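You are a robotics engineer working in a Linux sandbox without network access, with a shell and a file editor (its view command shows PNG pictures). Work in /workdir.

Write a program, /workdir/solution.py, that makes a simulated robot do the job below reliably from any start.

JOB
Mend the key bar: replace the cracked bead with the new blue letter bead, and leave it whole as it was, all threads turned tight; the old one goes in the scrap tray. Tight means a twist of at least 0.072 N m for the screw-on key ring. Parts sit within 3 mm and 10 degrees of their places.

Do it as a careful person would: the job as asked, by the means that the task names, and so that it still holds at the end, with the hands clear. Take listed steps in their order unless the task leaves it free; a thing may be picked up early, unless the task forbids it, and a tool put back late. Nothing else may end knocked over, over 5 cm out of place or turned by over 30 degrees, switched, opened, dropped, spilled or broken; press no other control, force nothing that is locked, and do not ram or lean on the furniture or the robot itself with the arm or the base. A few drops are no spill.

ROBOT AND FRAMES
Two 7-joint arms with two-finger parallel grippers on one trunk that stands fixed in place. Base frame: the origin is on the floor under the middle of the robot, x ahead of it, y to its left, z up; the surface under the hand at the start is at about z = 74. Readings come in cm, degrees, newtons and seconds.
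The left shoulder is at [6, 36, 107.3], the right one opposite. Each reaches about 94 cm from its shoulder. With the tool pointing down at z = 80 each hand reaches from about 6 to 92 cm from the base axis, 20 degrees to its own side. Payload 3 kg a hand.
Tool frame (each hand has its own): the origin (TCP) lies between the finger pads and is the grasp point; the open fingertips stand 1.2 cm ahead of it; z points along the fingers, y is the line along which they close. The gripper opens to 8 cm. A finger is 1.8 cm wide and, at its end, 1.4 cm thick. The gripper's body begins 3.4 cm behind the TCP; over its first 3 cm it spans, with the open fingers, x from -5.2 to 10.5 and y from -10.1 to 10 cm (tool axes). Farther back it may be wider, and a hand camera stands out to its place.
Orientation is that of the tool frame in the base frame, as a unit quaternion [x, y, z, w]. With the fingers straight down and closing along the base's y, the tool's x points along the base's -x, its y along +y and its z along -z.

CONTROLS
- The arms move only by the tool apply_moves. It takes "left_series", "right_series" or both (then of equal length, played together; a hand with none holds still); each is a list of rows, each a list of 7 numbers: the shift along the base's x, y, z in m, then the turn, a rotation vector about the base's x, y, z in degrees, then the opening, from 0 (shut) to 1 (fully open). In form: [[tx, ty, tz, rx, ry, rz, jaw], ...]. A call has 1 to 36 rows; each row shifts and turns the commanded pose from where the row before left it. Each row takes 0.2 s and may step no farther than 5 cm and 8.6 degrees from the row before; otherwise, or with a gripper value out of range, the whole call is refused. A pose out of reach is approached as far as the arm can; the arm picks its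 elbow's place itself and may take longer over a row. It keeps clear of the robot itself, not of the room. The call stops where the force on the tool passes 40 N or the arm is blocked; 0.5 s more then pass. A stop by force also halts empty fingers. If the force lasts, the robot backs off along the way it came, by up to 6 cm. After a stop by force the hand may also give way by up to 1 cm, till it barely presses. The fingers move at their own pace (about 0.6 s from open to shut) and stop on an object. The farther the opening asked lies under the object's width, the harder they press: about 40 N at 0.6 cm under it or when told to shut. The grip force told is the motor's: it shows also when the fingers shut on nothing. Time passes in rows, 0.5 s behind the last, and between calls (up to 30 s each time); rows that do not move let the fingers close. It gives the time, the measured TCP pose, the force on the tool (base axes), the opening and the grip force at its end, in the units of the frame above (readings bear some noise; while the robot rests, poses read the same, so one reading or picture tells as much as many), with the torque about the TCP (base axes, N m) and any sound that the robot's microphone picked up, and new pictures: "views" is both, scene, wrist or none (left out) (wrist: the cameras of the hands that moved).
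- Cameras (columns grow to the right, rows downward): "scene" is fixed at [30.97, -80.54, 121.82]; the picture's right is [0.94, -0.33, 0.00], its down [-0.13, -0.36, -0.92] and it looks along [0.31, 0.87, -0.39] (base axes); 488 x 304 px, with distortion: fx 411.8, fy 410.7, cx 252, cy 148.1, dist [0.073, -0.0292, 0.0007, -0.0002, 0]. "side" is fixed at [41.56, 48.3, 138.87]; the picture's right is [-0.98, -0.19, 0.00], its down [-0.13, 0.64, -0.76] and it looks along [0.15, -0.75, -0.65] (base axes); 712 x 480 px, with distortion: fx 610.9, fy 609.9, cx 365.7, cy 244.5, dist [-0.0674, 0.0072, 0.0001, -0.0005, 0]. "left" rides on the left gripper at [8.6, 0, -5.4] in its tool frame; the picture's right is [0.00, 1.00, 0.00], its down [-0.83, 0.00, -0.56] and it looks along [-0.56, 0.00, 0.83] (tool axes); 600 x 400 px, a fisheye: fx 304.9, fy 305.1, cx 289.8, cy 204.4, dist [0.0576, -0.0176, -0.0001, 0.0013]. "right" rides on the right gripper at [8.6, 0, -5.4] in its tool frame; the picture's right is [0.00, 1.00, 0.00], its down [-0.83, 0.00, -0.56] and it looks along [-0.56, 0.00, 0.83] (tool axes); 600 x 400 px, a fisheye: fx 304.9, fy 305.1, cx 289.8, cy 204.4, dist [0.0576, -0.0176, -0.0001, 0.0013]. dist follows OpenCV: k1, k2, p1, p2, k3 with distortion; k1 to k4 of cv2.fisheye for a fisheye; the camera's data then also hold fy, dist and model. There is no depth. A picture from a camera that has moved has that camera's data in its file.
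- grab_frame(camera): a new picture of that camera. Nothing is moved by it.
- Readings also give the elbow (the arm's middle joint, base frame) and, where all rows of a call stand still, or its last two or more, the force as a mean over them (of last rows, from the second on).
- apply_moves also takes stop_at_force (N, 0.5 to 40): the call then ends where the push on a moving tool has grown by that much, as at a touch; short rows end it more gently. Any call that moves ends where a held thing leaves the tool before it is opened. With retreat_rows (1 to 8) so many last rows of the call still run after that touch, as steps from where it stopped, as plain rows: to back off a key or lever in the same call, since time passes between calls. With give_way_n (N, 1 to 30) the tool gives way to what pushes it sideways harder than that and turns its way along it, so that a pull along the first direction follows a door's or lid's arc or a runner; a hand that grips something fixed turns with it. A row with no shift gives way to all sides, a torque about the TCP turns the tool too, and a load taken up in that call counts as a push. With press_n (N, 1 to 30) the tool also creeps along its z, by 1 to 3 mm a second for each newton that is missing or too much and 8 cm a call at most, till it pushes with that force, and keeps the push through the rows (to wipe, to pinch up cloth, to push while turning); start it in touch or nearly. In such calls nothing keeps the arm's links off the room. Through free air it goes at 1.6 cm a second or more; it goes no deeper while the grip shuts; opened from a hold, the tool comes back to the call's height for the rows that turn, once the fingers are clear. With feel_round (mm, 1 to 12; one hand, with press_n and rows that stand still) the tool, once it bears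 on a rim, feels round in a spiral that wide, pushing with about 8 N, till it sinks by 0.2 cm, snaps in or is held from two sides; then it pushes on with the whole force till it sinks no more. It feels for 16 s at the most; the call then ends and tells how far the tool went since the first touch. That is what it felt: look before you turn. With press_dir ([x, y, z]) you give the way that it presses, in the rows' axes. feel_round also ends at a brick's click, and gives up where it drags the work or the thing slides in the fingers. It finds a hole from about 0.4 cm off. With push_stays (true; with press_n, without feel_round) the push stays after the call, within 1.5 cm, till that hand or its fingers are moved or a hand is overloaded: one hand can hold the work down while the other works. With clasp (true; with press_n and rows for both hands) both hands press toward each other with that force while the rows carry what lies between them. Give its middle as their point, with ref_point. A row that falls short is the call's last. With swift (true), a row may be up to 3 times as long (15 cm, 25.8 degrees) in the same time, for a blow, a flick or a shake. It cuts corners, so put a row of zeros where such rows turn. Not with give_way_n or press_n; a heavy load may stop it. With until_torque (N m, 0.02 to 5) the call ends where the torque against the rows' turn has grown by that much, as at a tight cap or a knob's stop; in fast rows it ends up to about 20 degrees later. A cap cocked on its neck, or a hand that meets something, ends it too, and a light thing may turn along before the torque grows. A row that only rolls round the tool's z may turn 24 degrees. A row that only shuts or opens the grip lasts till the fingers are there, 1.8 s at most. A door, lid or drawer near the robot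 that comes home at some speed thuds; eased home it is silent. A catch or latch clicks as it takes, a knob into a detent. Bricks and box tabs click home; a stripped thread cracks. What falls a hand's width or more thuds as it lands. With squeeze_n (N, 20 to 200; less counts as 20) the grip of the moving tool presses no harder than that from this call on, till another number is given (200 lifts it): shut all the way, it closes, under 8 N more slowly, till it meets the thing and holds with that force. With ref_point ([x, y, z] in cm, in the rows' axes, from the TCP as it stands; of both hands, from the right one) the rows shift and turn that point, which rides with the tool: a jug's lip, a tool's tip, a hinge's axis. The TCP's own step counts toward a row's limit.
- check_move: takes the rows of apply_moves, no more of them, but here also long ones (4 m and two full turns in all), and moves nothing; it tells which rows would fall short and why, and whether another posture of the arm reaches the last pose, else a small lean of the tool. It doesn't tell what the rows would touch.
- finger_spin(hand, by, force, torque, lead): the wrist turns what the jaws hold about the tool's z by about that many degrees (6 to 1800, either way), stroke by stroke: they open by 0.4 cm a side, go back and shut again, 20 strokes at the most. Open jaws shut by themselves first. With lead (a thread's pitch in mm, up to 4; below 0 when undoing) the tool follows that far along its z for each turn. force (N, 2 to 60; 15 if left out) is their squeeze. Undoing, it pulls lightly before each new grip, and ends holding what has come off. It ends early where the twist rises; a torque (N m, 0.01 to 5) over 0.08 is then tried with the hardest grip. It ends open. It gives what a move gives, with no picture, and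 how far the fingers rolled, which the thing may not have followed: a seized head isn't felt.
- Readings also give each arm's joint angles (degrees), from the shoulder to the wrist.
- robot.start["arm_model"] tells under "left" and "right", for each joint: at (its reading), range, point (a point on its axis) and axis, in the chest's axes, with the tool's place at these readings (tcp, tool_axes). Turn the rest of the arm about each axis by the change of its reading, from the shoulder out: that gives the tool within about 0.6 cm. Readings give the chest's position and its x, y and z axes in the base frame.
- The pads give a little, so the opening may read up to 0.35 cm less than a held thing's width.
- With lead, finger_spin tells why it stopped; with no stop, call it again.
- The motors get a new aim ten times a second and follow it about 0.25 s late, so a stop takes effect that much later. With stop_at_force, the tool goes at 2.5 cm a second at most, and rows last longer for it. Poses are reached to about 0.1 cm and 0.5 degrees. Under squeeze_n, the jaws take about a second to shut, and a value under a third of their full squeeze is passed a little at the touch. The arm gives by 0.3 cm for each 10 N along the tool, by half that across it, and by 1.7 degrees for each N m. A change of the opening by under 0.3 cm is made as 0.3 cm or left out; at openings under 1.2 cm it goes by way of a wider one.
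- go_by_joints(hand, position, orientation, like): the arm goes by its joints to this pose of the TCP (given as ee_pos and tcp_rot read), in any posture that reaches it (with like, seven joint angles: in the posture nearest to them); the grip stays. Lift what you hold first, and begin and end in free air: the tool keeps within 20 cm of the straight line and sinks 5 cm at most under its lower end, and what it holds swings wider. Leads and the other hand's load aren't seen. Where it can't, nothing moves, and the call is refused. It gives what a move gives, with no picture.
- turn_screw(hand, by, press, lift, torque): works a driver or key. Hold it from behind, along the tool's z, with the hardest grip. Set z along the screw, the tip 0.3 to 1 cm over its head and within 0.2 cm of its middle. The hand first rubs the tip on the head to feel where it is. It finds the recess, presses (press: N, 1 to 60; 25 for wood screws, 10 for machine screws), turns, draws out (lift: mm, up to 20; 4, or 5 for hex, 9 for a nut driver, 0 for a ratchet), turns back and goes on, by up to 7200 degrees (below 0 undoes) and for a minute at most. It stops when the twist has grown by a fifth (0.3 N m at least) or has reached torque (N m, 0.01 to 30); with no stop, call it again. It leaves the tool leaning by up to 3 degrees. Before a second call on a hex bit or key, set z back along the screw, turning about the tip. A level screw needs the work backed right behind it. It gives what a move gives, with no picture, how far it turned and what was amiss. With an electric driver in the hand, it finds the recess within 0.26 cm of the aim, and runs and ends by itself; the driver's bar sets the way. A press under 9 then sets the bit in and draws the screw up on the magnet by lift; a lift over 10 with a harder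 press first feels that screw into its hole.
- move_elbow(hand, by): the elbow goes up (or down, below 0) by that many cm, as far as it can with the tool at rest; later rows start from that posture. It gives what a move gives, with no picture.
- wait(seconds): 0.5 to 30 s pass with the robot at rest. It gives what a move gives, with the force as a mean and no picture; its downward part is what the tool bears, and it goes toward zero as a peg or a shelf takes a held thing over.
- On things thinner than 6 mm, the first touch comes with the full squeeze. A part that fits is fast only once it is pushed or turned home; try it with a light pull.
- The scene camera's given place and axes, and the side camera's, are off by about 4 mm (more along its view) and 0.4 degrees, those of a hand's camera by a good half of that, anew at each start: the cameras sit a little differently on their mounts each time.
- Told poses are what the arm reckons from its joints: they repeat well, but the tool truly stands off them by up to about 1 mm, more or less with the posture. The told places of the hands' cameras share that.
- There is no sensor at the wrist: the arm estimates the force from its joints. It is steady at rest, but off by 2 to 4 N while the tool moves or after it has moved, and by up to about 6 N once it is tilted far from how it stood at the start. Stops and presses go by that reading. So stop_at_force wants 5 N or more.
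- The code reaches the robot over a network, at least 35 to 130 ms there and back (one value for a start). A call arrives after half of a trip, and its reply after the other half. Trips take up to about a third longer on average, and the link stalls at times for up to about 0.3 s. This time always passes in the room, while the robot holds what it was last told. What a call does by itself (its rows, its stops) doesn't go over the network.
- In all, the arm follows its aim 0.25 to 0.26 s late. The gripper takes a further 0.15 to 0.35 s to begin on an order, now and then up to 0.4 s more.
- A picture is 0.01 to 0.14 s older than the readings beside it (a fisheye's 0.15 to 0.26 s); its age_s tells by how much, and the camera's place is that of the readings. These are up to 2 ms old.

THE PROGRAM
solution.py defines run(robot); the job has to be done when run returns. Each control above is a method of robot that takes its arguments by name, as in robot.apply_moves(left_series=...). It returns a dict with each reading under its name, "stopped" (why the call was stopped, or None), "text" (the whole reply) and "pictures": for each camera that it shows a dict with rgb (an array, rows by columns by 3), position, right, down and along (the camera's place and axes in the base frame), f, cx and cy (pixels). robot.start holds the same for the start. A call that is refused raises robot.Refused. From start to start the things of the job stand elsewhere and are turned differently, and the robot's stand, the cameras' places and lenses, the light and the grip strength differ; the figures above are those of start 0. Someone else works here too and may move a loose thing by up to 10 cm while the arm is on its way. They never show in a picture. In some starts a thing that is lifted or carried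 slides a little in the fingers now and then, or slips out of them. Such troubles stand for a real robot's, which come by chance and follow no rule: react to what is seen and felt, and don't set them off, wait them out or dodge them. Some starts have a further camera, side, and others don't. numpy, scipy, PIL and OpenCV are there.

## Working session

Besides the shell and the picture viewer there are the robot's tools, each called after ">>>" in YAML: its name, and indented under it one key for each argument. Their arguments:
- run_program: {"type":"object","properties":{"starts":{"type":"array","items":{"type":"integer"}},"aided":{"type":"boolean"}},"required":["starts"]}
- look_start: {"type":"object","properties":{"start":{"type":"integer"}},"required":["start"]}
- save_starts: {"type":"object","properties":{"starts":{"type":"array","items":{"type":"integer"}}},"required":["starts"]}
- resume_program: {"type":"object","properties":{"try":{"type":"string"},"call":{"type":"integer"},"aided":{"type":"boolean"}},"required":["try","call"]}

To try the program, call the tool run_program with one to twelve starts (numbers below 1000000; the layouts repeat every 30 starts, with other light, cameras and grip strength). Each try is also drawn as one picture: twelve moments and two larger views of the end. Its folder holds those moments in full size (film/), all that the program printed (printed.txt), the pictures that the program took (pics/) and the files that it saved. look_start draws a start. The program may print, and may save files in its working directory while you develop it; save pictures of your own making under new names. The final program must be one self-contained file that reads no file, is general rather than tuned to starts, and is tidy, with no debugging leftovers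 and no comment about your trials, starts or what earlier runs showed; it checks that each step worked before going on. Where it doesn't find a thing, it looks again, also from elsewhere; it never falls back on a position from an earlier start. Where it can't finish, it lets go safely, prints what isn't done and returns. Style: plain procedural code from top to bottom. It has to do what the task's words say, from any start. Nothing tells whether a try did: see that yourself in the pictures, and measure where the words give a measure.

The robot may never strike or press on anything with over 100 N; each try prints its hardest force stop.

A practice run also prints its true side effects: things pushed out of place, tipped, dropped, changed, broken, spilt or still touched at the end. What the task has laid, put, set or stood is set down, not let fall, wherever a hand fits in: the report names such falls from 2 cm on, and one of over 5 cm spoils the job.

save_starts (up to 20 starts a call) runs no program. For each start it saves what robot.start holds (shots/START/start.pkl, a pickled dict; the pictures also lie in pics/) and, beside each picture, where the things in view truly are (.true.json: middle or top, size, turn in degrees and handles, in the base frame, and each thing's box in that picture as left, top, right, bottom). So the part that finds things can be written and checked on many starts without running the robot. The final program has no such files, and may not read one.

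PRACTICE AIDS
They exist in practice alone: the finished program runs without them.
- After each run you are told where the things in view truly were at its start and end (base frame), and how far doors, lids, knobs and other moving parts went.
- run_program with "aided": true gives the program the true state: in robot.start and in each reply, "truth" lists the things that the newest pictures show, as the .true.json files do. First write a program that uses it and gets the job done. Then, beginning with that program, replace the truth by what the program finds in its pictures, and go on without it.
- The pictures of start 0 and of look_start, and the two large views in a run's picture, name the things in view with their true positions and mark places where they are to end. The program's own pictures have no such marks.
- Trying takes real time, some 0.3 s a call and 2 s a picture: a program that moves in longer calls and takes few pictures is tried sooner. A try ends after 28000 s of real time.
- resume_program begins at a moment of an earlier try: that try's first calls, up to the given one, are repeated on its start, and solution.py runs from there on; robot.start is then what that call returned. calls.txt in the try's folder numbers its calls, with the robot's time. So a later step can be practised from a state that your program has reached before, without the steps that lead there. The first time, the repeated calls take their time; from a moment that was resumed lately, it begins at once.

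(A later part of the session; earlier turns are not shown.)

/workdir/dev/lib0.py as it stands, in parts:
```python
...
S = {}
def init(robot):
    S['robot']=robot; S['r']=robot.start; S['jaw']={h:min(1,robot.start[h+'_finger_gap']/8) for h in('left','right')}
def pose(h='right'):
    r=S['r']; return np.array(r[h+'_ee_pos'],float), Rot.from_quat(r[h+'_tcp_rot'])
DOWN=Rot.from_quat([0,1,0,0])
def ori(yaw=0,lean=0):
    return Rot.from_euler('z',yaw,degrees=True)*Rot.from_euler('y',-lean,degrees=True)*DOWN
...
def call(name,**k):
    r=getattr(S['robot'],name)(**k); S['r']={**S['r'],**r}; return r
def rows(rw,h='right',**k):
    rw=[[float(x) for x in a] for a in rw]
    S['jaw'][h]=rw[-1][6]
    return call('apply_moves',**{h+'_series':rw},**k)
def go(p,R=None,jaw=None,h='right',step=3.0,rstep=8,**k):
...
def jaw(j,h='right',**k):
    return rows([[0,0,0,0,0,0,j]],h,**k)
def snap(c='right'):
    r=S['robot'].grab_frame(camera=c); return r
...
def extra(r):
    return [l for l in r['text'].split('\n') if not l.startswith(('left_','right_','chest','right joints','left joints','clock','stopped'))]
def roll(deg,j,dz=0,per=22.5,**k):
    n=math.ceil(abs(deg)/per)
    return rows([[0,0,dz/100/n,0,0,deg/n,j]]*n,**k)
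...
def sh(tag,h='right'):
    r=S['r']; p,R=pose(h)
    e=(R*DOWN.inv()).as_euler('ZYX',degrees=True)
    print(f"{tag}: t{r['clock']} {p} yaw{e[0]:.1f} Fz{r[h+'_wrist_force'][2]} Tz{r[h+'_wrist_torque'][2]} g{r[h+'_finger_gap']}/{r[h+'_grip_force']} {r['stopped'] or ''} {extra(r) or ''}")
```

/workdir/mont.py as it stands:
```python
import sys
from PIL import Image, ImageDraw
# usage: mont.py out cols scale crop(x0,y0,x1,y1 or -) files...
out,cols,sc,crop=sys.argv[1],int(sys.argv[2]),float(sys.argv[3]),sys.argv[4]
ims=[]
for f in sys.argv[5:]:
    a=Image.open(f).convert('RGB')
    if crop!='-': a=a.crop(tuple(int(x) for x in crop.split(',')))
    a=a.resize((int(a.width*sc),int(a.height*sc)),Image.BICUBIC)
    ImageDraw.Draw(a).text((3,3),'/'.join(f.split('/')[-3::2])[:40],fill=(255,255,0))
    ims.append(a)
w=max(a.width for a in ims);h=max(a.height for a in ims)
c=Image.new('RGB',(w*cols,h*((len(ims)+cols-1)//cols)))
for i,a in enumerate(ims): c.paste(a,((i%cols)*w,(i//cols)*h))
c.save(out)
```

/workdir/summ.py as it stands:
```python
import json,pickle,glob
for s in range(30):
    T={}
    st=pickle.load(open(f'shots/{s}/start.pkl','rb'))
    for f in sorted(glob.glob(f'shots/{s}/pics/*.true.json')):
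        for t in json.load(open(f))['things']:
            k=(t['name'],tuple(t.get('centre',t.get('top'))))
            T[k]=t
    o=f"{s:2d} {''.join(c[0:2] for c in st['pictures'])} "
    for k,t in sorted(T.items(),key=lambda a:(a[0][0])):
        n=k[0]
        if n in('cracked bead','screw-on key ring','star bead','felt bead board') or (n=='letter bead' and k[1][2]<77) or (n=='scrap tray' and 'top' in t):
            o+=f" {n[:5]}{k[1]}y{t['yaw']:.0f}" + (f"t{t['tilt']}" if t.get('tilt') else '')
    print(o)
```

```bash
cd /workdir; head -16 runs/007_start0/printed.txt | cut -c1-130; P=runs/007_start0/pics; python3 mont.py v/a.png 6 1.6 220,130,380,400 $(ls $P/*_right.png | tail -12)
```

```text
dn: t119.6 [ 58.5  -16.48  87.68] yaw179.8 Fz1.8 Tz-0.07 g1.36/39.8  
 bead b[58.5, -16.5, 81.0] y-86.0 t0 z75.2 screw-[58.5, -16.5, 88.6] y-20.0 t0 z86.5
dn: t120.4 [ 58.53 -16.55  87.56] yaw-179.7 Fz1.4 Tz0.13 g1.36/39.9  
 bead b[58.5, -16.5, 81.0] y-87.0 t0 z75.2 screw-[58.5, -16.6, 88.4] y-19.0 t0 z86.4
dn: t121.2 [ 58.47 -16.44  87.53] yaw179.8 Fz2.8 Tz0.12 g1.36/40.2  
 bead b[58.5, -16.5, 81.0] y-87.0 t0 z75.2 screw-[58.5, -16.4, 88.4] y-20.0 t0 z86.4
s0: t123.4 [ 58.49 -16.49  87.5 ] yaw-0.2 Fz3.1 Tz0.1 g1.36/39.8  
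 bead b[58.5, -16.5, 81.0] y-91.0 t0 z75.2 screw-[58.4, -16.5, 88.4] y160.0 t0 z86.3
s1: t130.2 [ 58.5  -16.49  87.44] yaw3.0 Fz0.7 Tz0.0 g1.36/39.8 stopped in row 8 (right hand): the torque grew by the amount asked
 bead b[58.5, -16.5, 81.0] y-91.0 t0 z75.2 screw-[58.5, -16.5, 88.4] y-17.0 t0 z86.3
s2: t136.1 [ 58.5  -16.51  87.44] yaw0.2 Fz-0.2 Tz-0.02 g1.39/40.4  
 bead b[58.5, -16.5, 81.0] y-94.0 t0 z75.2 screw-[58.4, -16.5, 88.3] y163.0 t0 z86.3
s3: t142.1 [ 58.51 -16.52  87.43] yaw-0.2 Fz-0.8 Tz-0.02 g1.39/39.9  
 bead b[58.5, -16.5, 81.0] y-94.0 t0 z75.2 screw-[58.5, -16.5, 88.3] y-17.0 t0 z86.2
s4: t147.0 [ 58.46 -16.5   87.45] yaw146.3 Fz0.8 Tz-0.06 g1.39/39.8 stopped in row 3 (right hand): the torque grew by the amount a
 bead b[58.5, -16.5, 81.0] y-86.0 t0 z75.2 screw-[58.5, -16.6, 88.3] y-51.0 t0 z86.2
```

View /workdir/v/a.png

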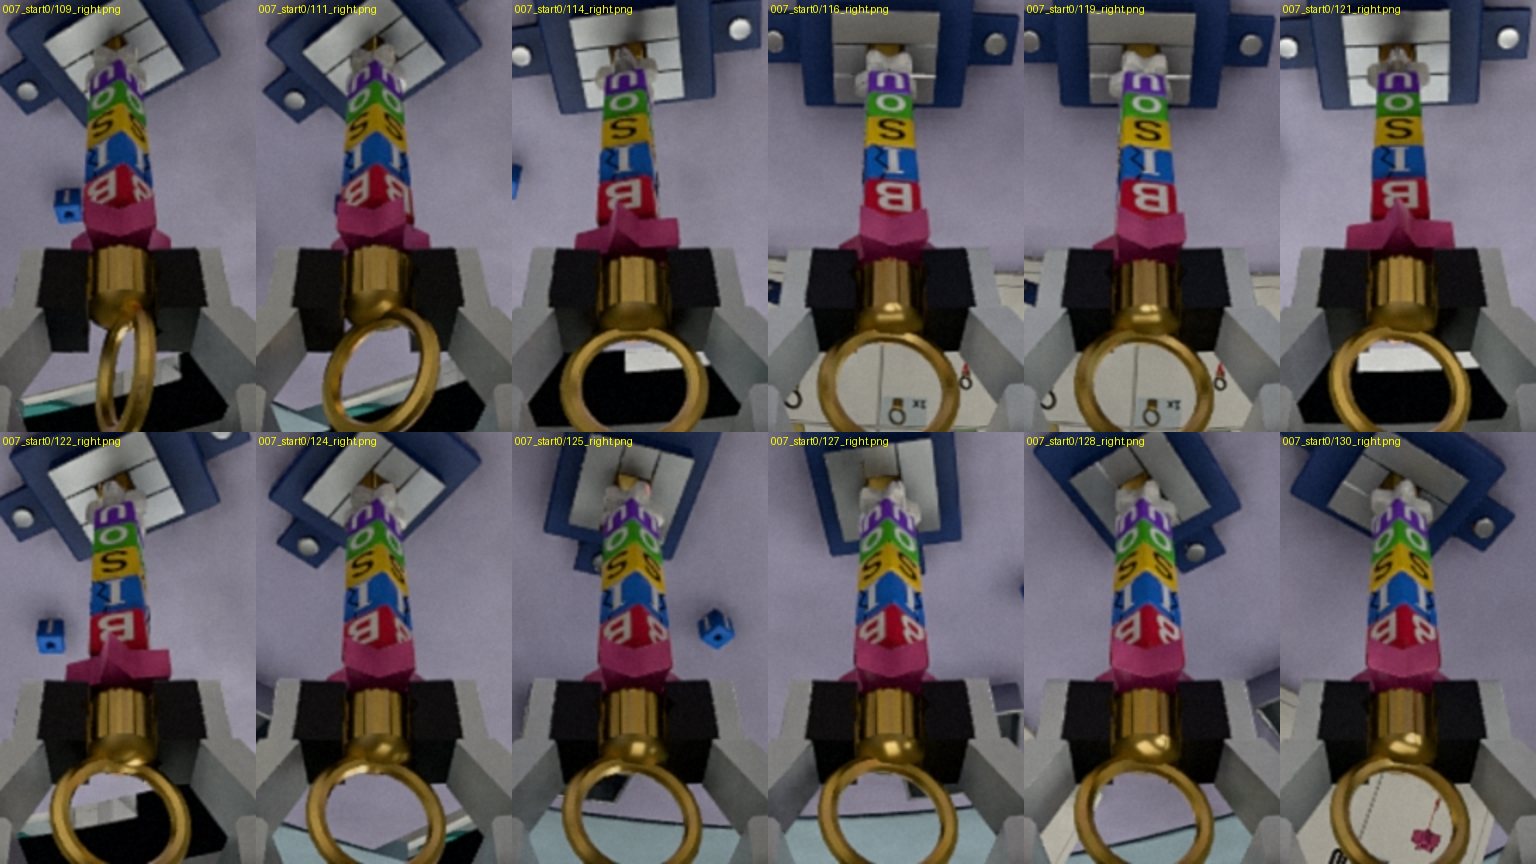

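```bash
cd /workdir; cat > dev/e6.py <<'E'
K=['screw-on key ring','star bead','flower bead']
def yw(r):
    return ' '.join(f"{t['name'][:4]}{t['yaw']:.0f}/z{t['foot_top_z'][0]}" for t in r['truth'] if t['name'] in K+['bead bar'])
def run(robot):
    init(robot)
    B=np.array([t for t in robot.start['truth'] if t['name']=='cracked bead'][0]['centre'])*[1,1,0]
    v={(58.5,-16.5):0,(68.5,-21.5):1,(73.5,-1.5):2,(78.5,-6.5):3,(68.5,-6.5):4,(63.5,-6.5):5}[tuple(B[:2])]
    go(B+[0,0,93],ori(90),0.5)
    go(B+[0,0,87.65],ori(90)); 
    jaw(0); sh('grip')
    if v in(0,4):
        for i in range(22):
            r=roll(-4,0,views='wrist'); sh(yw(r))
        return
    r=roll(100,0,0.02,views='wrist'); sh(yw(r))
    tq,f={1:(0.1,15),2:(0.075,30),3:(0.15,30),5:(None,15)}[v]
    k={} if tq is None else {'torque':tq}
    r=call('finger_spin',hand='right',by=150,lead=0.7,force=f,**k); sh('spin'); print(yw(snap()))
    r=call('finger_spin',hand='right',by=20,lead=0.7,force=f,**k); sh('spin'); print(yw(snap()))
E
cat dev/lib0.py dev/e6.py > solution.py
```

```text
(no output)
```

>>> run_program:
  starts: [0,1,13,3,10]
  aided: true

```text
start 0: the program ran to its end; ended at 22 s after 25 calls; force stops 0; side effects: kb ring is still touched; picture: runs/008_start0/film.png
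truly, at the start (base frame, cm): bead bar middle [58.5, -16.5, 81.0], turned -90.0 degrees; flower bead middle [58.5, -16.5, 77.6], turned -90.0 degrees; letter bead middle [58.5, -16.5, 78.8], turned -90.0 degrees; letter bead middle [58.5, -16.5, 80.2], turned -90.0 degrees; letter bead middle [58.5, -16.5, 81.6], turned -90.0 degrees; letter bead middle [51.7, -9.2, 74.7], turned 65.0 degrees; letter bead middle [58.5, -16.5, 84.4], turned -90.0 degrees; star bead middle [58.6, -16.5, 85.5], turned -90.0 degrees; screw-on key ring middle [58.5, -16.6, 88.0], turned -90.0 degrees; cracked bead middle [58.5, -16.5, 83.0], turned -90.0 degrees; scrap tray top [56.5, 3.5, 74.4], turned -90.0 degrees; spare bead middle [55.5, -38.8, 75.6], turned -86.0 degrees; spare bead middle [55.5, -29.6, 75.6], turned -89.0 degrees; felt bead board middle [55.5, -36.5, 74.5], turned -90.0 degrees; capsule cup middle [45.5, -54.0, 75.3], turned -90.0 degrees; capsule cup middle [55.0, -54.0, 75.3], turned -90.0 degrees
truly, at the end (base frame, cm): bead bar middle [58.5, -16.5, 81.0], turned -96.0 degrees; flower bead middle [58.5, -16.5, 77.6], turned -96.0 degrees; letter bead middle [58.5, -16.5, 78.8], turned -96.0 degrees; letter bead middle [58.5, -16.5, 80.2], turned -96.0 degrees; letter bead middle [58.5, -16.5, 81.6], turned -97.0 degrees; letter bead middle [51.7, -9.2, 74.7], turned 65.0 degrees; letter bead middle [58.5, -16.5, 84.4], turned -97.0 degrees; star bead middle [58.6, -16.5, 85.5], turned -97.0 degrees; screw-on key ring middle [58.5, -16.5, 88.0], turned -147.0 degrees; cracked bead middle [58.5, -16.5, 83.0], turned -97.0 degrees; scrap tray top [56.5, 3.5, 74.4], turned -90.0 degrees; spare bead middle [55.5, -29.6, 75.6], turned -89.0 degrees; scrap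 tray middle [56.5, 3.5, 75.1], turned -90.0 degrees; felt bead board middle [55.5, -36.5, 74.5], turned -90.0 degrees; leaflet middle [83.2, -17.0, 87.3], turned -95.0 degrees; spare bead middle [55.5, -38.8, 75.6], turned -86.0 degrees
scre-98/z86.0: t6.7 [ 58.49 -16.54  87.62] yaw81.7 Fz-0.7 Tz0.23 g1.41/39.9  
bead-95/z75.2 flow-95/z77.2 star-95/z85.1 scre-102/z86.0: t7.5 [ 58.49 -16.54  87.62] yaw77.7 Fz1.4 Tz0.18 g1.41/40.2  
bead-95/z75.2 flow-95/z77.2 star-95/z85.1 scre-106/z86.0: t8.3 [ 58.49 -16.53  87.62] yaw73.7 Fz-0.4 Tz0.04 g1.41/40.0  
bead-95/z75.2 flow-95/z77.2 star-95/z85.1 scre-109/z86.0: t9.1 [ 58.5  -16.54  87.62] yaw70.0 Fz1.3 Tz0.16 g1.41/39.5  
bead-95/z75.2 flow-95/z77.2 star-95/z85.1 scre-109/z86.0: t9.9 [ 58.51 -16.55  87.62] yaw65.8 Fz-0.5 Tz0.05 g1.39/39.8  
bead-94/z75.2 flow-94/z77.2 star-95/z85.1 scre-109/z86.0: t10.7 [ 58.52 -16.54  87.62] yaw61.6 Fz-0.6 Tz-0.02 g1.39/40.2  
bead-94/z75.2 flow-95/z77.2 star-95/z85.1 scre-109/z86.0: t11.4 [ 58.52 -16.55  87.62] yaw57.9 Fz0.9 Tz0.08 g1.39/39.8  
bead-95/z75.2 flow-95/z77.2 star-95/z85.1 scre-109/z86.0: t12.2 [ 58.52 -16.55  87.62] yaw54.1 Fz-0.3 Tz0.12 g1.36/40.4  
bead-95/z75.2 flow-95/z77.2 star-95/z85.1 scre-112/z86.0: t13.0 [ 58.51 -16.54  87.62] yaw50.1 Fz0.0 Tz0.12 g1.36/39.8  
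bead-95/z75.2 flow-95/z77.2 star-96/z85.1 scre-116/z86.0: t13.8 [ 58.51 -16.54  87.62] yaw45.8 Fz1.1 Tz0.09 g1.36/40.2  
bead-95/z75.2 flow-95/z77.2 star-96/z85.1 scre-119/z86.0: t14.6 [ 58.51 -16.55  87.62] yaw41.8 Fz-0.7 Tz0.23 g1.36/39.8  
bead-96/z75.2 flow-96/z77.2 star-96/z85.1 scre-122/z86.0: t15.3 [ 58.51 -16.53  87.62] yaw38.1 Fz0.8 Tz0.2 g1.36/40.1  
bead-96/z75.2 flow-96/z77.2 star-96/z85.1 scre-126/z86.0: t16.1 [ 58.51 -16.53  87.62] yaw34.1 Fz-0.6 Tz0.09 g1.36/39.7  
bead-96/z75.2 flow-96/z77.2 star-96/z85.1 scre-128/z86.0: t16.9 [ 58.5  -16.53  87.62] yaw30.2 Fz-0.5 Tz0.11 g1.36/40.3  
bead-96/z75.2 flow-96/z77.2 star-96/z85.1 scre-131/z86.0: t17.7 [ 58.5  -16.53  87.62] yaw26.2 Fz1.2 Tz0.2 g1.36/40.0  
bead-96/z75.2 flow-96/z77.2 star-96/z85.1 scre-134/z86.0: t18.4 [ 58.5  -16.52  87.62] yaw22.0 Fz0.2 Tz0.17 g1.36/39.6  
bead-96/z75.2 flow-96/z77.2 star-96/z85.1 scre-134/z86.0: t19.2 [ 58.49 -16.53  87.63] yaw18.1 Fz-0.6 Tz0.13 g1.36/39.9  
bead-96/z75.2 flow-96/z77.2 star-97/z85.1 scre-136/z86.0: t20.0 [ 58.49 -16.52  87.63] yaw14.1 Fz1.4 Tz0.37 g1.39/40.4  
bead-96/z75.2 flow-96/z77.2 star-97/z85.1 scre-140/z86.0: t20.8 [ 58.49 -16.51  87.63] yaw10.2 Fz-0.1 Tz0.22 g1.39/39.9  
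bead-96/z75.2 flow-96/z77.2 star-97/z85.1 scre-144/z86.0: t21.5 [ 58.49 -16.52  87.63] yaw6.2 Fz1.1 Tz0.1 g1.39/40.1  
bead-96/z75.2 flow-96/z77.2 star-97/z85.1 scre-147/z86.0: t22.3 [ 58.48 -16.51  87.63] yaw2.1 Fz-0.3 Tz0.38 g1.39/39.8

start 1: the program ran to its end; ended at 47 s after 8 calls; force stops 0; side effects: none; picture: runs/008_start1/film.png
truly, at the start (base frame, cm): flower bead middle [68.5, -21.5, 77.6], turned -90.0 degrees; letter bead middle [68.5, -21.5, 78.8], turned -90.0 degrees; letter bead middle [68.5, -21.5, 80.2], turned -90.0 degrees; letter bead middle [68.5, -21.5, 81.6], turned -90.0 degrees; letter bead middle [60.8, -27.3, 74.7], turned 106.0 degrees; letter bead middle [68.5, -21.5, 84.4], turned -90.0 degrees; star bead middle [68.6, -21.5, 85.5], turned -90.0 degrees; screw-on key ring middle [68.5, -21.6, 88.0], turned -90.0 degrees; cracked bead middle [68.5, -21.5, 83.0], turned -90.0 degrees; scrap tray top [66.5, -1.5, 74.4], turned -90.0 degrees; scrap tray middle [66.5, -1.5, 75.1], turned -90.0 degrees; spare bead middle [65.5, -34.6, 75.6], turned -89.0 degrees; spare bead middle [65.5, -43.8, 75.6], turned -86.0 degrees; felt bead board middle [65.5, -41.5, 74.5], turned -90.0 degrees
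truly, at the end (base frame, cm): bead bar middle [68.5, -21.5, 81.0], turned -93.0 degrees; flower bead middle [68.5, -21.5, 77.6], turned -93.0 degrees; letter bead middle [68.5, -21.5, 78.8], turned -93.0 degrees; letter bead middle [68.5, -21.5, 80.2], turned -93.0 degrees; letter bead middle [68.5, -21.5, 81.6], turned -93.0 degrees; letter bead middle [60.8, -27.3, 74.7], turned 106.0 degrees; letter bead middle [68.5, -21.5, 84.4], turned -93.0 degrees; star bead middle [68.6, -21.5, 85.5], turned -93.0 degrees; screw-on key ring middle [68.5, -21.5, 88.0], turned -103.0 degrees; cracked bead middle [68.5, -21.5, 83.0], turned -93.0 degrees; scrap tray top [66.5, -1.5, 74.4], turned -90.0 degrees; spare bead middle [65.5, -34.6, 75.6], turned -89.0 degrees; scrap tray middle [66.5, -1.5, 75.1], turned -90.0 degrees; felt bead board middle [65.5, -41.5, 74.5], turned -90.0 degrees; leaflet middle [94.0, -20.2, 87.3], turned -83.0 degrees; spare bead middle [65.5, -43.8, 75.6], turned -86.0 degrees
grip: t5.4 [ 68.53 -21.49  87.75] yaw89.9 Fz-0.1 Tz0.02 g1.4/44.0  
bead-86/z75.2 flow-86/z77.2 star-86/z85.1 scre10/z86.0: t7.0 [ 68.48 -21.48  87.77] yaw-170.1 Fz-1.1 Tz-0.08 g1.4/44.1  
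spin: t34.4 [ 68.4  -21.5   87.66] yaw108.4 Fz-0.9 Tz-0.11 g2.4/0.1 the twist at the wrist rose to the torque asked for ['fingers rolled: 111.0', 'strokes: 4']
bead-94/z75.2 flow-94/z77.2 star-94/z85.1 scre-100/z86.0
spin: t47.1 [ 68.39 -21.53  87.66] yaw90.9 Fz-0.3 Tz-0.02 g2.4/0.1 the twist at the wrist rose to the torque asked for ['fingers rolled: 2.0', 'strokes: 2']
bead-93/z75.2 flow-93/z77.2 star-93/z85.1 scre-103/z86.0

start 13: the program ran to its end; ended at 34 s after 8 calls; force stops 0; side effects: none; picture: runs/008_start13/film.png
truly, at the start (base frame, cm): bead bar middle [73.5, -1.5, 81.0], turned -90.0 degrees; flower bead middle [73.5, -1.5, 77.6], turned -90.0 degrees; letter bead middle [73.5, -1.5, 78.8], turned -90.0 degrees; letter bead middle [73.5, -1.5, 80.2], turned -90.0 degrees; letter bead middle [73.5, -1.5, 81.6], turned -90.0 degrees; letter bead middle [64.6, -8.2, 74.7], turned 110.0 degrees; letter bead middle [73.5, -1.5, 84.4], turned -90.0 degrees; star bead middle [73.6, -1.5, 85.5], turned -90.0 degrees; screw-on key ring middle [73.5, -1.6, 88.0], turned -90.0 degrees; cracked bead middle [73.5, -1.5, 83.0], turned -90.0 degrees; scrap tray top [71.5, 18.5, 74.4], turned -90.0 degrees; scrap tray middle [71.5, 18.5, 75.1], turned -90.0 degrees; spare bead middle [70.5, -14.6, 75.6], turned -89.0 degrees; spare bead middle [70.5, -23.8, 75.6], turned -86.0 degrees; felt bead board middle [70.5, -21.5, 74.5], turned -90.0 degrees; capsule cup middle [60.5, -39.0, 75.3], turned -90.0 degrees
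truly, at the end (base frame, cm): bead bar middle [73.5, -1.5, 81.0], turned -93.0 degrees; flower bead middle [73.5, -1.5, 77.6], turned -93.0 degrees; letter bead middle [73.5, -1.5, 78.8], turned -93.0 degrees; letter bead middle [73.5, -1.5, 80.2], turned -93.0 degrees; letter bead middle [73.5, -1.5, 81.6], turned -93.0 degrees; letter bead middle [64.6, -8.2, 74.7], turned 110.0 degrees; letter bead middle [73.5, -1.5, 84.4], turned -93.0 degrees; star bead middle [73.6, -1.5, 85.5], turned -93.0 degrees; screw-on key ring middle [73.5, -1.6, 88.0], turned -103.0 degrees; cracked bead middle [73.5, -1.5, 83.0], turned -93.0 degrees; scrap tray top [71.5, 18.5, 74.4], turned -90.0 degrees; spare bead middle [70.5, -14.6, 75.6], turned -89.0 degrees; felt bead board middle [70.5, -21.5, 74.5], turned -90.0 degrees; scrap tray middle [71.5, 18.5, 75.1], turned -90.0 degrees; leaflet middle [97.8, -4.2, 87.3], turned -87.0 degrees; spare bead middle [70.5, -23.8, 75.6], turned -86.0 degrees
grip: t5.2 [73.48 -1.5  87.66] yaw89.8 Fz0.4 Tz0.0 g1.41/38.0  
bead-86/z75.2 flow-86/z77.2 star-86/z85.1 scre10/z86.0: t6.7 [73.48 -1.52 87.69] yaw-170.2 Fz-0.3 Tz-0.1 g1.41/38.0  
spin: t21.3 [73.45 -1.58 87.67] yaw78.4 Fz0.6 Tz-0.07 g2.31/0.1 the twist at the wrist rose to the torque asked for ['fingers rolled: 86.0', 'strokes: 3']
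bead-92/z75.2 flow-92/z77.2 star-92/z85.1 scre-99/z86.0
spin: t33.4 [73.46 -1.58 87.67] yaw59.2 Fz-1.6 Tz-0.01 g2.37/0.1 the twist at the wrist rose to the torque asked for ['fingers rolled: 2.0', 'strokes: 2']
bead-93/z75.2 flow-93/z77.2 star-93/z85.1 scre-103/z86.0

start 3: the program ran to its end; ended at 38 s after 8 calls; force stops 0; side effects: none; picture: runs/008_start3/film.png
truly, at the start (base frame, cm): flower bead middle [78.5, -6.5, 77.6], turned -90.0 degrees; letter bead middle [78.5, -6.5, 78.8], turned -90.0 degrees; letter bead middle [78.5, -6.5, 80.2], turned -90.0 degrees; letter bead middle [78.5, -6.5, 81.6], turned -90.0 degrees; letter bead middle [87.9, -7.6, 74.7], turned -20.0 degrees; letter bead middle [78.5, -6.5, 84.4], turned -90.0 degrees; star bead middle [78.6, -6.5, 85.5], turned -90.0 degrees; screw-on key ring middle [78.5, -6.6, 88.0], turned -90.0 degrees; cracked bead middle [78.5, -6.5, 83.0], turned -90.0 degrees; scrap tray top [75.2, 2.6, 74.4], turned 38.0 degrees; capsule cup middle [65.5, -44.0, 75.3], turned -90.0 degrees; capsule cup middle [64.5, -52.5, 75.3], turned -90.0 degrees; scrap tray middle [75.2, 2.6, 75.1], turned 38.0 degrees; capsule cup middle [75.0, -44.0, 75.3], turned -90.0 degrees; spare bead middle [75.5, -28.8, 75.6], turned -86.0 degrees; felt bead board middle [75.5, -26.5, 74.5], turned -90.0 degrees
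truly, at the end (base frame, cm): bead bar middle [78.5, -6.5, 81.0], turned -92.0 degrees; flower bead middle [78.5, -6.5, 77.6], turned -92.0 degrees; letter bead middle [78.5, -6.5, 78.8], turned -92.0 degrees; letter bead middle [78.5, -6.5, 80.2], turned -92.0 degrees; letter bead middle [78.5, -6.5, 81.6], turned -92.0 degrees; letter bead middle [87.9, -7.6, 74.7], turned -20.0 degrees; letter bead middle [78.5, -6.5, 84.4], turned -92.0 degrees; star bead middle [78.6, -6.6, 85.5], turned -92.0 degrees; screw-on key ring middle [78.5, -6.6, 88.0], turned -121.0 degrees; cracked bead middle [78.5, -6.5, 83.0], turned -92.0 degrees; scrap tray top [75.2, 2.6, 74.4], turned 38.0 degrees; scrap tray middle [75.2, 2.6, 75.1], turned 38.0 degrees; spare bead middle [75.5, -19.6, 75.6], turned -89.0 degrees; felt bead board middle [75.5, -26.5, 74.5], turned -90.0 degrees; spare bead middle [75.5, -28.8, 75.6], turned -86.0 degrees; leaflet middle [103.1, -18.8, 87.3], turned -94.0 degrees
grip: t6.3 [78.45 -6.59 87.73] yaw89.8 Fz3.2 Tz-0.06 g1.41/29.4  
bead-86/z75.2 flow-86/z77.2 star-86/z85.1 scre10/z86.0: t7.8 [78.49 -6.52 87.8 ] yaw-169.8 Fz4.9 Tz-0.02 g1.41/29.0  
spin: t25.6 [78.45 -6.59 87.66] yaw80.3 Fz2.5 Tz-0.02 g2.4/0.0 the twist at the wrist rose to the torque asked for ['fingers rolled: 132.0', 'strokes: 3']
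bead-93/z75.2 flow-93/z77.2 star-94/z85.1 scre-114/z86.0
spin: t37.9 [78.45 -6.48 87.64] yaw68.8 Fz0.4 Tz-0.07 g2.28/0.0 the twist at the wrist rose to the torque asked for ['fingers rolled: 7.0', 'strokes: 2']
bead-92/z75.2 flow-92/z77.2 star-92/z85.1 scre-121/z86.0

start 10: the program ran to its end; ended at 26 s after 8 calls; force stops 0; side effects: none; picture: runs/008_start10/film.png
truly, at the start (base frame, cm): flower bead middle [63.5, -6.5, 77.6], turned -90.0 degrees; letter bead middle [63.5, -6.5, 78.8], turned -90.0 degrees; letter bead middle [63.5, -6.5, 80.2], turned -90.0 degrees; letter bead middle [63.5, -6.5, 81.6], turned -90.0 degrees; letter bead middle [58.5, -12.2, 74.7], turned -167.0 degrees; letter bead middle [63.5, -6.5, 84.4], turned -90.0 degrees; star bead middle [63.6, -6.5, 85.5], turned -90.0 degrees; screw-on key ring middle [63.5, -6.6, 88.0], turned -90.0 degrees; cracked bead middle [63.5, -6.5, 83.0], turned -90.0 degrees; scrap tray top [61.5, 13.5, 74.4], turned -90.0 degrees; spare bead middle [60.5, -28.8, 75.6], turned -86.0 degrees; capsule cup middle [50.5, -44.0, 75.3], turned -90.0 degrees; capsule cup middle [60.0, -44.0, 75.3], turned -90.0 degrees; felt bead board middle [60.5, -26.5, 74.5], turned -90.0 degrees; spare bead middle [60.5, -19.6, 75.6], turned -89.0 degrees; scrap tray middle [61.5, 13.5, 75.1], turned -90.0 degrees
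truly, at the end (base frame, cm): bead bar middle [63.5, -6.5, 81.0], turned -94.0 degrees; flower bead middle [63.5, -6.5, 77.6], turned -94.0 degrees; letter bead middle [63.5, -6.5, 78.8], turned -94.0 degrees; letter bead middle [63.5, -6.5, 80.2], turned -94.0 degrees; letter bead middle [63.5, -6.5, 81.6], turned -94.0 degrees; letter bead middle [58.5, -12.2, 74.7], turned -167.0 degrees; letter bead middle [63.5, -6.5, 84.4], turned -94.0 degrees; star bead middle [63.6, -6.5, 85.5], turned -94.0 degrees; screw-on key ring middle [63.5, -6.5, 88.0], turned -126.0 degrees; cracked bead middle [63.5, -6.5, 83.0], turned -94.0 degrees; scrap tray top [61.5, 13.5, 74.4], turned -90.0 degrees; spare bead middle [60.5, -19.6, 75.6], turned -89.0 degrees; felt bead board middle [60.5, -26.5, 74.5], turned -90.0 degrees; scrap tray middle [61.5, 13.5, 75.1], turned -90.0 degrees; spare bead middle [60.5, -28.8, 75.6], turned -86.0 degrees; leaflet middle [89.5, -18.0, 87.3], turned -89.0 degrees
grip: t5.2 [63.46 -6.53 87.71] yaw90.0 Fz-1.4 Tz-0.05 g1.4/25.2  
bead-86/z75.2 flow-86/z77.2 star-86/z85.1 scre10/z86.0: t6.8 [63.47 -6.49 87.73] yaw-170.0 Fz1.6 Tz0.02 g1.4/25.1  
spin: t14.6 [63.35 -6.66 87.68] yaw39.9 Fz-0.5 Tz-0.01 g2.37/0.2  ['fingers rolled: 150.0', 'strokes: 2']
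bead-94/z75.2 flow-94/z77.2 star-94/z85.1 scre-118/z86.0
spin: t26.2 [63.36 -6.66 87.68] yaw21.2 Fz-0.8 Tz0.02 g2.31/0.0  ['fingers rolled: 20.0', 'strokes: 1']
bead-94/z75.2 flow-94/z77.2 star-94/z85.1 scre-126/z86.0
```

```bash
cd /workdir
cat > dev/e7.py <<'E'
LOG=open('log.txt','w'); SH=[]
def log(*a): print(*a,file=LOG,flush=True)
C={}
def Rof(y): return ori(y)
def cinit(h):
    p,R=pose(h); y=(R*DOWN.inv()).as_euler('ZYX',degrees=True)[0]
    if h in C: y+=360*round((C[h][1]-y)/360)
    C[h]=[p,y,R]
def mv(path,h='right',**k):
    """path: list of (p|None,yaw|None,jaw|None,step)"""
    rw=[]; p0,y0,R0=C[h]; j0=S['jaw'][h]
    for p,y,j,step in path:
        p=p0 if p is None else np.array(p,float); y=y0 if y is None else y; j=j0 if j is None else j
        d=p-p0; pure=np.linalg.norm(d)<0.06
        fix=(ori(y0)*R0.inv()).as_rotvec(degrees=True)
        n=max(1,math.ceil(np.linalg.norm(d)/step),math.ceil(abs(y-y0)/(22.5 if pure else 8)))
        if np.linalg.norm(fix)>1e-3: rw.append([0,0,0,*fix,j0])
        rw+=[[*(d/n/100),0,0,(y-y0)/n,j]]*n
        p0,y0,j0,R0=p,y,j,ori(y)
    C[h]=[p0,y0,R0]
    while len(rw)>36:
        r=rows(rw[:36],h); rw=rw[36:]
        if r['stopped']: break
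    else: r=rows(rw,h,**k)
    if r['stopped'] or extra(r): log('  STOP',r['stopped'],extra(r))
    if r['stopped']: cinit(h)
    return r
def st(tag):
    r=S['r']; p,R=pose(); log(f"{tag}: t{r['clock']} {p} F{r['right_wrist_force']} g{r['right_finger_gap']}/{r['right_grip_force']}")
def shot(tag,c='right'):
    r=snap(c); S['T']=r['truth']
    SH.append(dict(tag=tag,pic=r['pictures'][c],truth=r['truth'],r={k:v for k,v in S['r'].items() if k not in('pictures','truth','text','arm_model')}))
    pickle.dump(SH,open('shots.pkl','wb')); st(tag)
def find(name,near,rad=12):
    c=[t for t in S['T'] if t['name']==name and 'centre' in t and np.linalg.norm(np.array(t['centre'])-near)<rad]
    return min(c,key=lambda t:np.linalg.norm(np.array(t['centre'])-near)) if c else None
def tl(name,near):
    t=find(name,near); log('    ',name,t and (t['centre'],t['yaw'],t['tilt'],t['foot_top_z'][0])); return t
def fine(p,tol=0.03):
    for i in range(3):
        e=np.array(p)-pose()[0]
        if np.linalg.norm(e[:2])<tol: break
        mv([(C['right'][0]+e+[0,0,.1],None,None,1),(C['right'][0]+e,None,None,1)])
    log('   fine',i,np.array(p)-pose()[0])
def V(xy,z): return np.array([xy[0],xy[1],z])
def run(robot):
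    init(robot); cinit('left'); cinit('right'); S['T']=T=robot.start['truth']
    B=np.array([t for t in T if t['name']=='cracked bead'][0]['centre'])[:2]
    N=[t for t in T if t['name']=='letter bead' and t['centre'][2]<77][0]
    tray=np.array([t for t in T if t['name']=='scrap tray' and 'top' in t][0]['top'])
    bo=[t for t in T if t['name']=='felt bead board'][0]
    mv([([42,36,112],None,None,4)],'left')
    mv([(V(B+[-6,0],104),0,1,4)]); shot('survey')
    mv([(V(B+[-8,0],94),0,1,4)]); shot('open')
    mv([(None,None,0,4)]); shot('shut')
    mv([(V(B,93),0,.45,4)]); shot('bar0')
    mv([(None,90,None,4)]); shot('bar90')
    spots=[]
    for d in (12,13,14,15,16,17,18):
        for a in sorted(range(90,271,5),key=lambda a:abs(a-180)):
            q=B+d*np.array([math.cos(math.radians(a)),math.sin(math.radians(a))])
            l=Rot.from_euler('z',-bo['yaw'],degrees=True).apply(V(q-bo['centre'][:2],0))
            if abs(l).max()<13 or np.linalg.norm(q-tray[:2])<10 or np.linalg.norm(q-N['centre'][:2])<5.5 or any(np.linalg.norm(q-s)<5.5 for s in spots): continue
            spots.append(q)
    log('spots',spots[:3])
    mv([(V(B,87.6),None,None,2),(None,None,0,1)]); shot('capgrip')
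    z=87.6
    mv([(V(B,z),180,0,1)])
    for i in range(6):
        pa=[]
        for k in range(2):
            z+=0.035 if z<87.95 else 0
            pa+=[(None,None,.45,1),(None,0,None,1),(None,None,0,1),(V(B,z),180,None,1)]
        mv(pa); st('undo%d'%i)
    shot('undone'); tl('screw-on key ring',V(B,88))
    mv([(V(B,z+0.5),None,None,.5)]); shot('ringup'); tl('screw-on key ring',V(B,88)); tl('bead bar',V(B,81))
    mv([(V(B,90),None,None,1),(None,94,None,1)]); shot('ringup2'); t=tl('screw-on key ring',V(B,90))
    off={'screw-on key ring':90-t['foot_top_z'][0]}
    Y=94; held={}
    def park(name,q,zs):
        mv([(V(B,91),None,None,1.5),(V(q,91),None,None,3),(V(q,zs+off[name]+1),None,None,3)]); shot('over '+name); t=tl(name,pose()[0])
        mv([(V(q,zs+off[name]-0.3),None,None,.5)],stop_at_force=6); st('down')
        held[name]=pose()[0]
        mv([(None,None,.45,1),(V(q,81),None,None,2)]); shot('parked '+name); tl(name,V(q,75))
    def take(name,zb):
        off[name]=1.45
        mv([(V(pose()[0],92),None,None,3),(V(B,92),Y,.45,3),(V(B,89),None,None,3)]); shot('rod '+name)
        fine(V(B,89))
        mv([(V(C['right'][0],zb+off[name]),None,None,2),(None,None,0,1)]); shot('grip '+name)
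        mv([(V(C['right'][0],89),None,None,.7)]); shot('lifted '+name); tl(name,pose()[0]); tl('bead bar',V(B,81))
    park('screw-on key ring',spots[0],74)
    take('star bead',85.1); park('star bead',spots[1],74)
    take('letter bead',83.7); park('letter bead',spots[2],74)
    take('cracked bead',82.3); park('cracked bead',tray[:2]+[-1,-1.5],74.4)
    def fetch(name,q,zb,zs=74,o=1.45,y=None):
        for i in range(3):
            mv([(V(pose()[0],92),None,None,3),(V(q,92),Y,.45,3),(V(q,81),None,None,3)] if name!='new' else [(V(pose()[0],92),None,None,3),(V(q,92),Y,.45,3)])
            shot('look '+name); t=tl(name if name!='new' else 'letter bead',V(q,75))
            if t is None: return
            m=np.linalg.norm(t['centre'][:2]-q); q=np.array(t['centre'][:2])
            if m<0.6: break
            log('MOVED',m)
        yy=Y
        if name=='new':
            yy=min([t['yaw']+90*k for k in range(-3,6) if -80<t['yaw']+90*k<200],key=lambda a:abs((a-math.degrees(math.atan2(*(B-q)[::-1]))+180)%360-180))
            mv([(None,yy,None,3),(V(q,80),None,None,3)]); shot('look2 new'); t=tl('letter bead',V(q,75)); q=np.array(t['centre'][:2]); zs=t['foot_top_z'][0]; name='letter bead'
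        else:
            if np.linalg.norm(q-held[name][:2])<0.3: q=held[name][:2]
        mv([(V(q,zs+o+.3),None,None,2)]); fine(V(q,zs+o+.3))
        mv([(V(C['right'][0],zs+o),None,None,2),(None,None,0,1)]); shot('regrip '+name); tl(name,pose()[0])
        mv([(V(q,91),None,None,3),(V(B,91),Y,None,3),(V(B,86.7+o+.25),None,None,2)]); fine(V(B,86.7+o+.25))
        shot('aim '+name); tl(name,pose()[0]); tl('bead bar',V(B,81))
        r=mv([(V(C['right'][0],86.7+o-.3),None,None,.3)],stop_at_force=7); shot('enter '+name); tl(name,pose()[0]);tl('bead bar',V(B,81))
        if zb is None: return True
        if r['stopped']: return
        mv([(V(C['right'][0],zb+o+.05),None,None,.7)],stop_at_force=8); shot('seated '+name); tl(name,pose()[0])
        mv([(None,None,.45,1),(V(B,89.5),None,None,2)]); shot('left '+name); tl(name,V(B,zb+.6))
        return True
    ok=fetch('new',np.array(N['centre'][:2]),82.3) and fetch('letter bead',spots[2],83.7) and fetch('star bead',spots[1],85.1) and fetch('screw-on key ring',spots[0],None,o=1.6)
    if not ok: print('failed'); return
    z=86.4+1.6-.1
    mv([(None,180,None,1),(V(C['right'][0],z),None,None,.3)]); st('press')
    b=C['right'][0][:2]
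    for i in range(9):
        z-=0.035
        mv([(V(b,z),0,None,1),(None,None,.45,1),(None,180,None,1),(None,None,0,1)]); st('on%d'%i)
        if i%2==0: shot('on'); tl('screw-on key ring',V(B,88))
    for i in range(6):
        r=call('finger_spin',hand='right',by=180,lead=.7,force=30,torque=.12); log(r['stopped'],extra(r)); cinit('right'); S['jaw']['right']=.3
        shot('spin'); tl('screw-on key ring',V(B,88))
        if r['stopped']: break
        mv([(None,None,.45,1),(V(B,87.6),None,None,1),(None,C['right'][1]+180,None,1)])
    mv([(None,None,.45,1),(V(B,94),None,None,2)]); shot('end'); print('done')
E
cat dev/lib0.py dev/e7.py > solution.py
```

```text
(no output)
```

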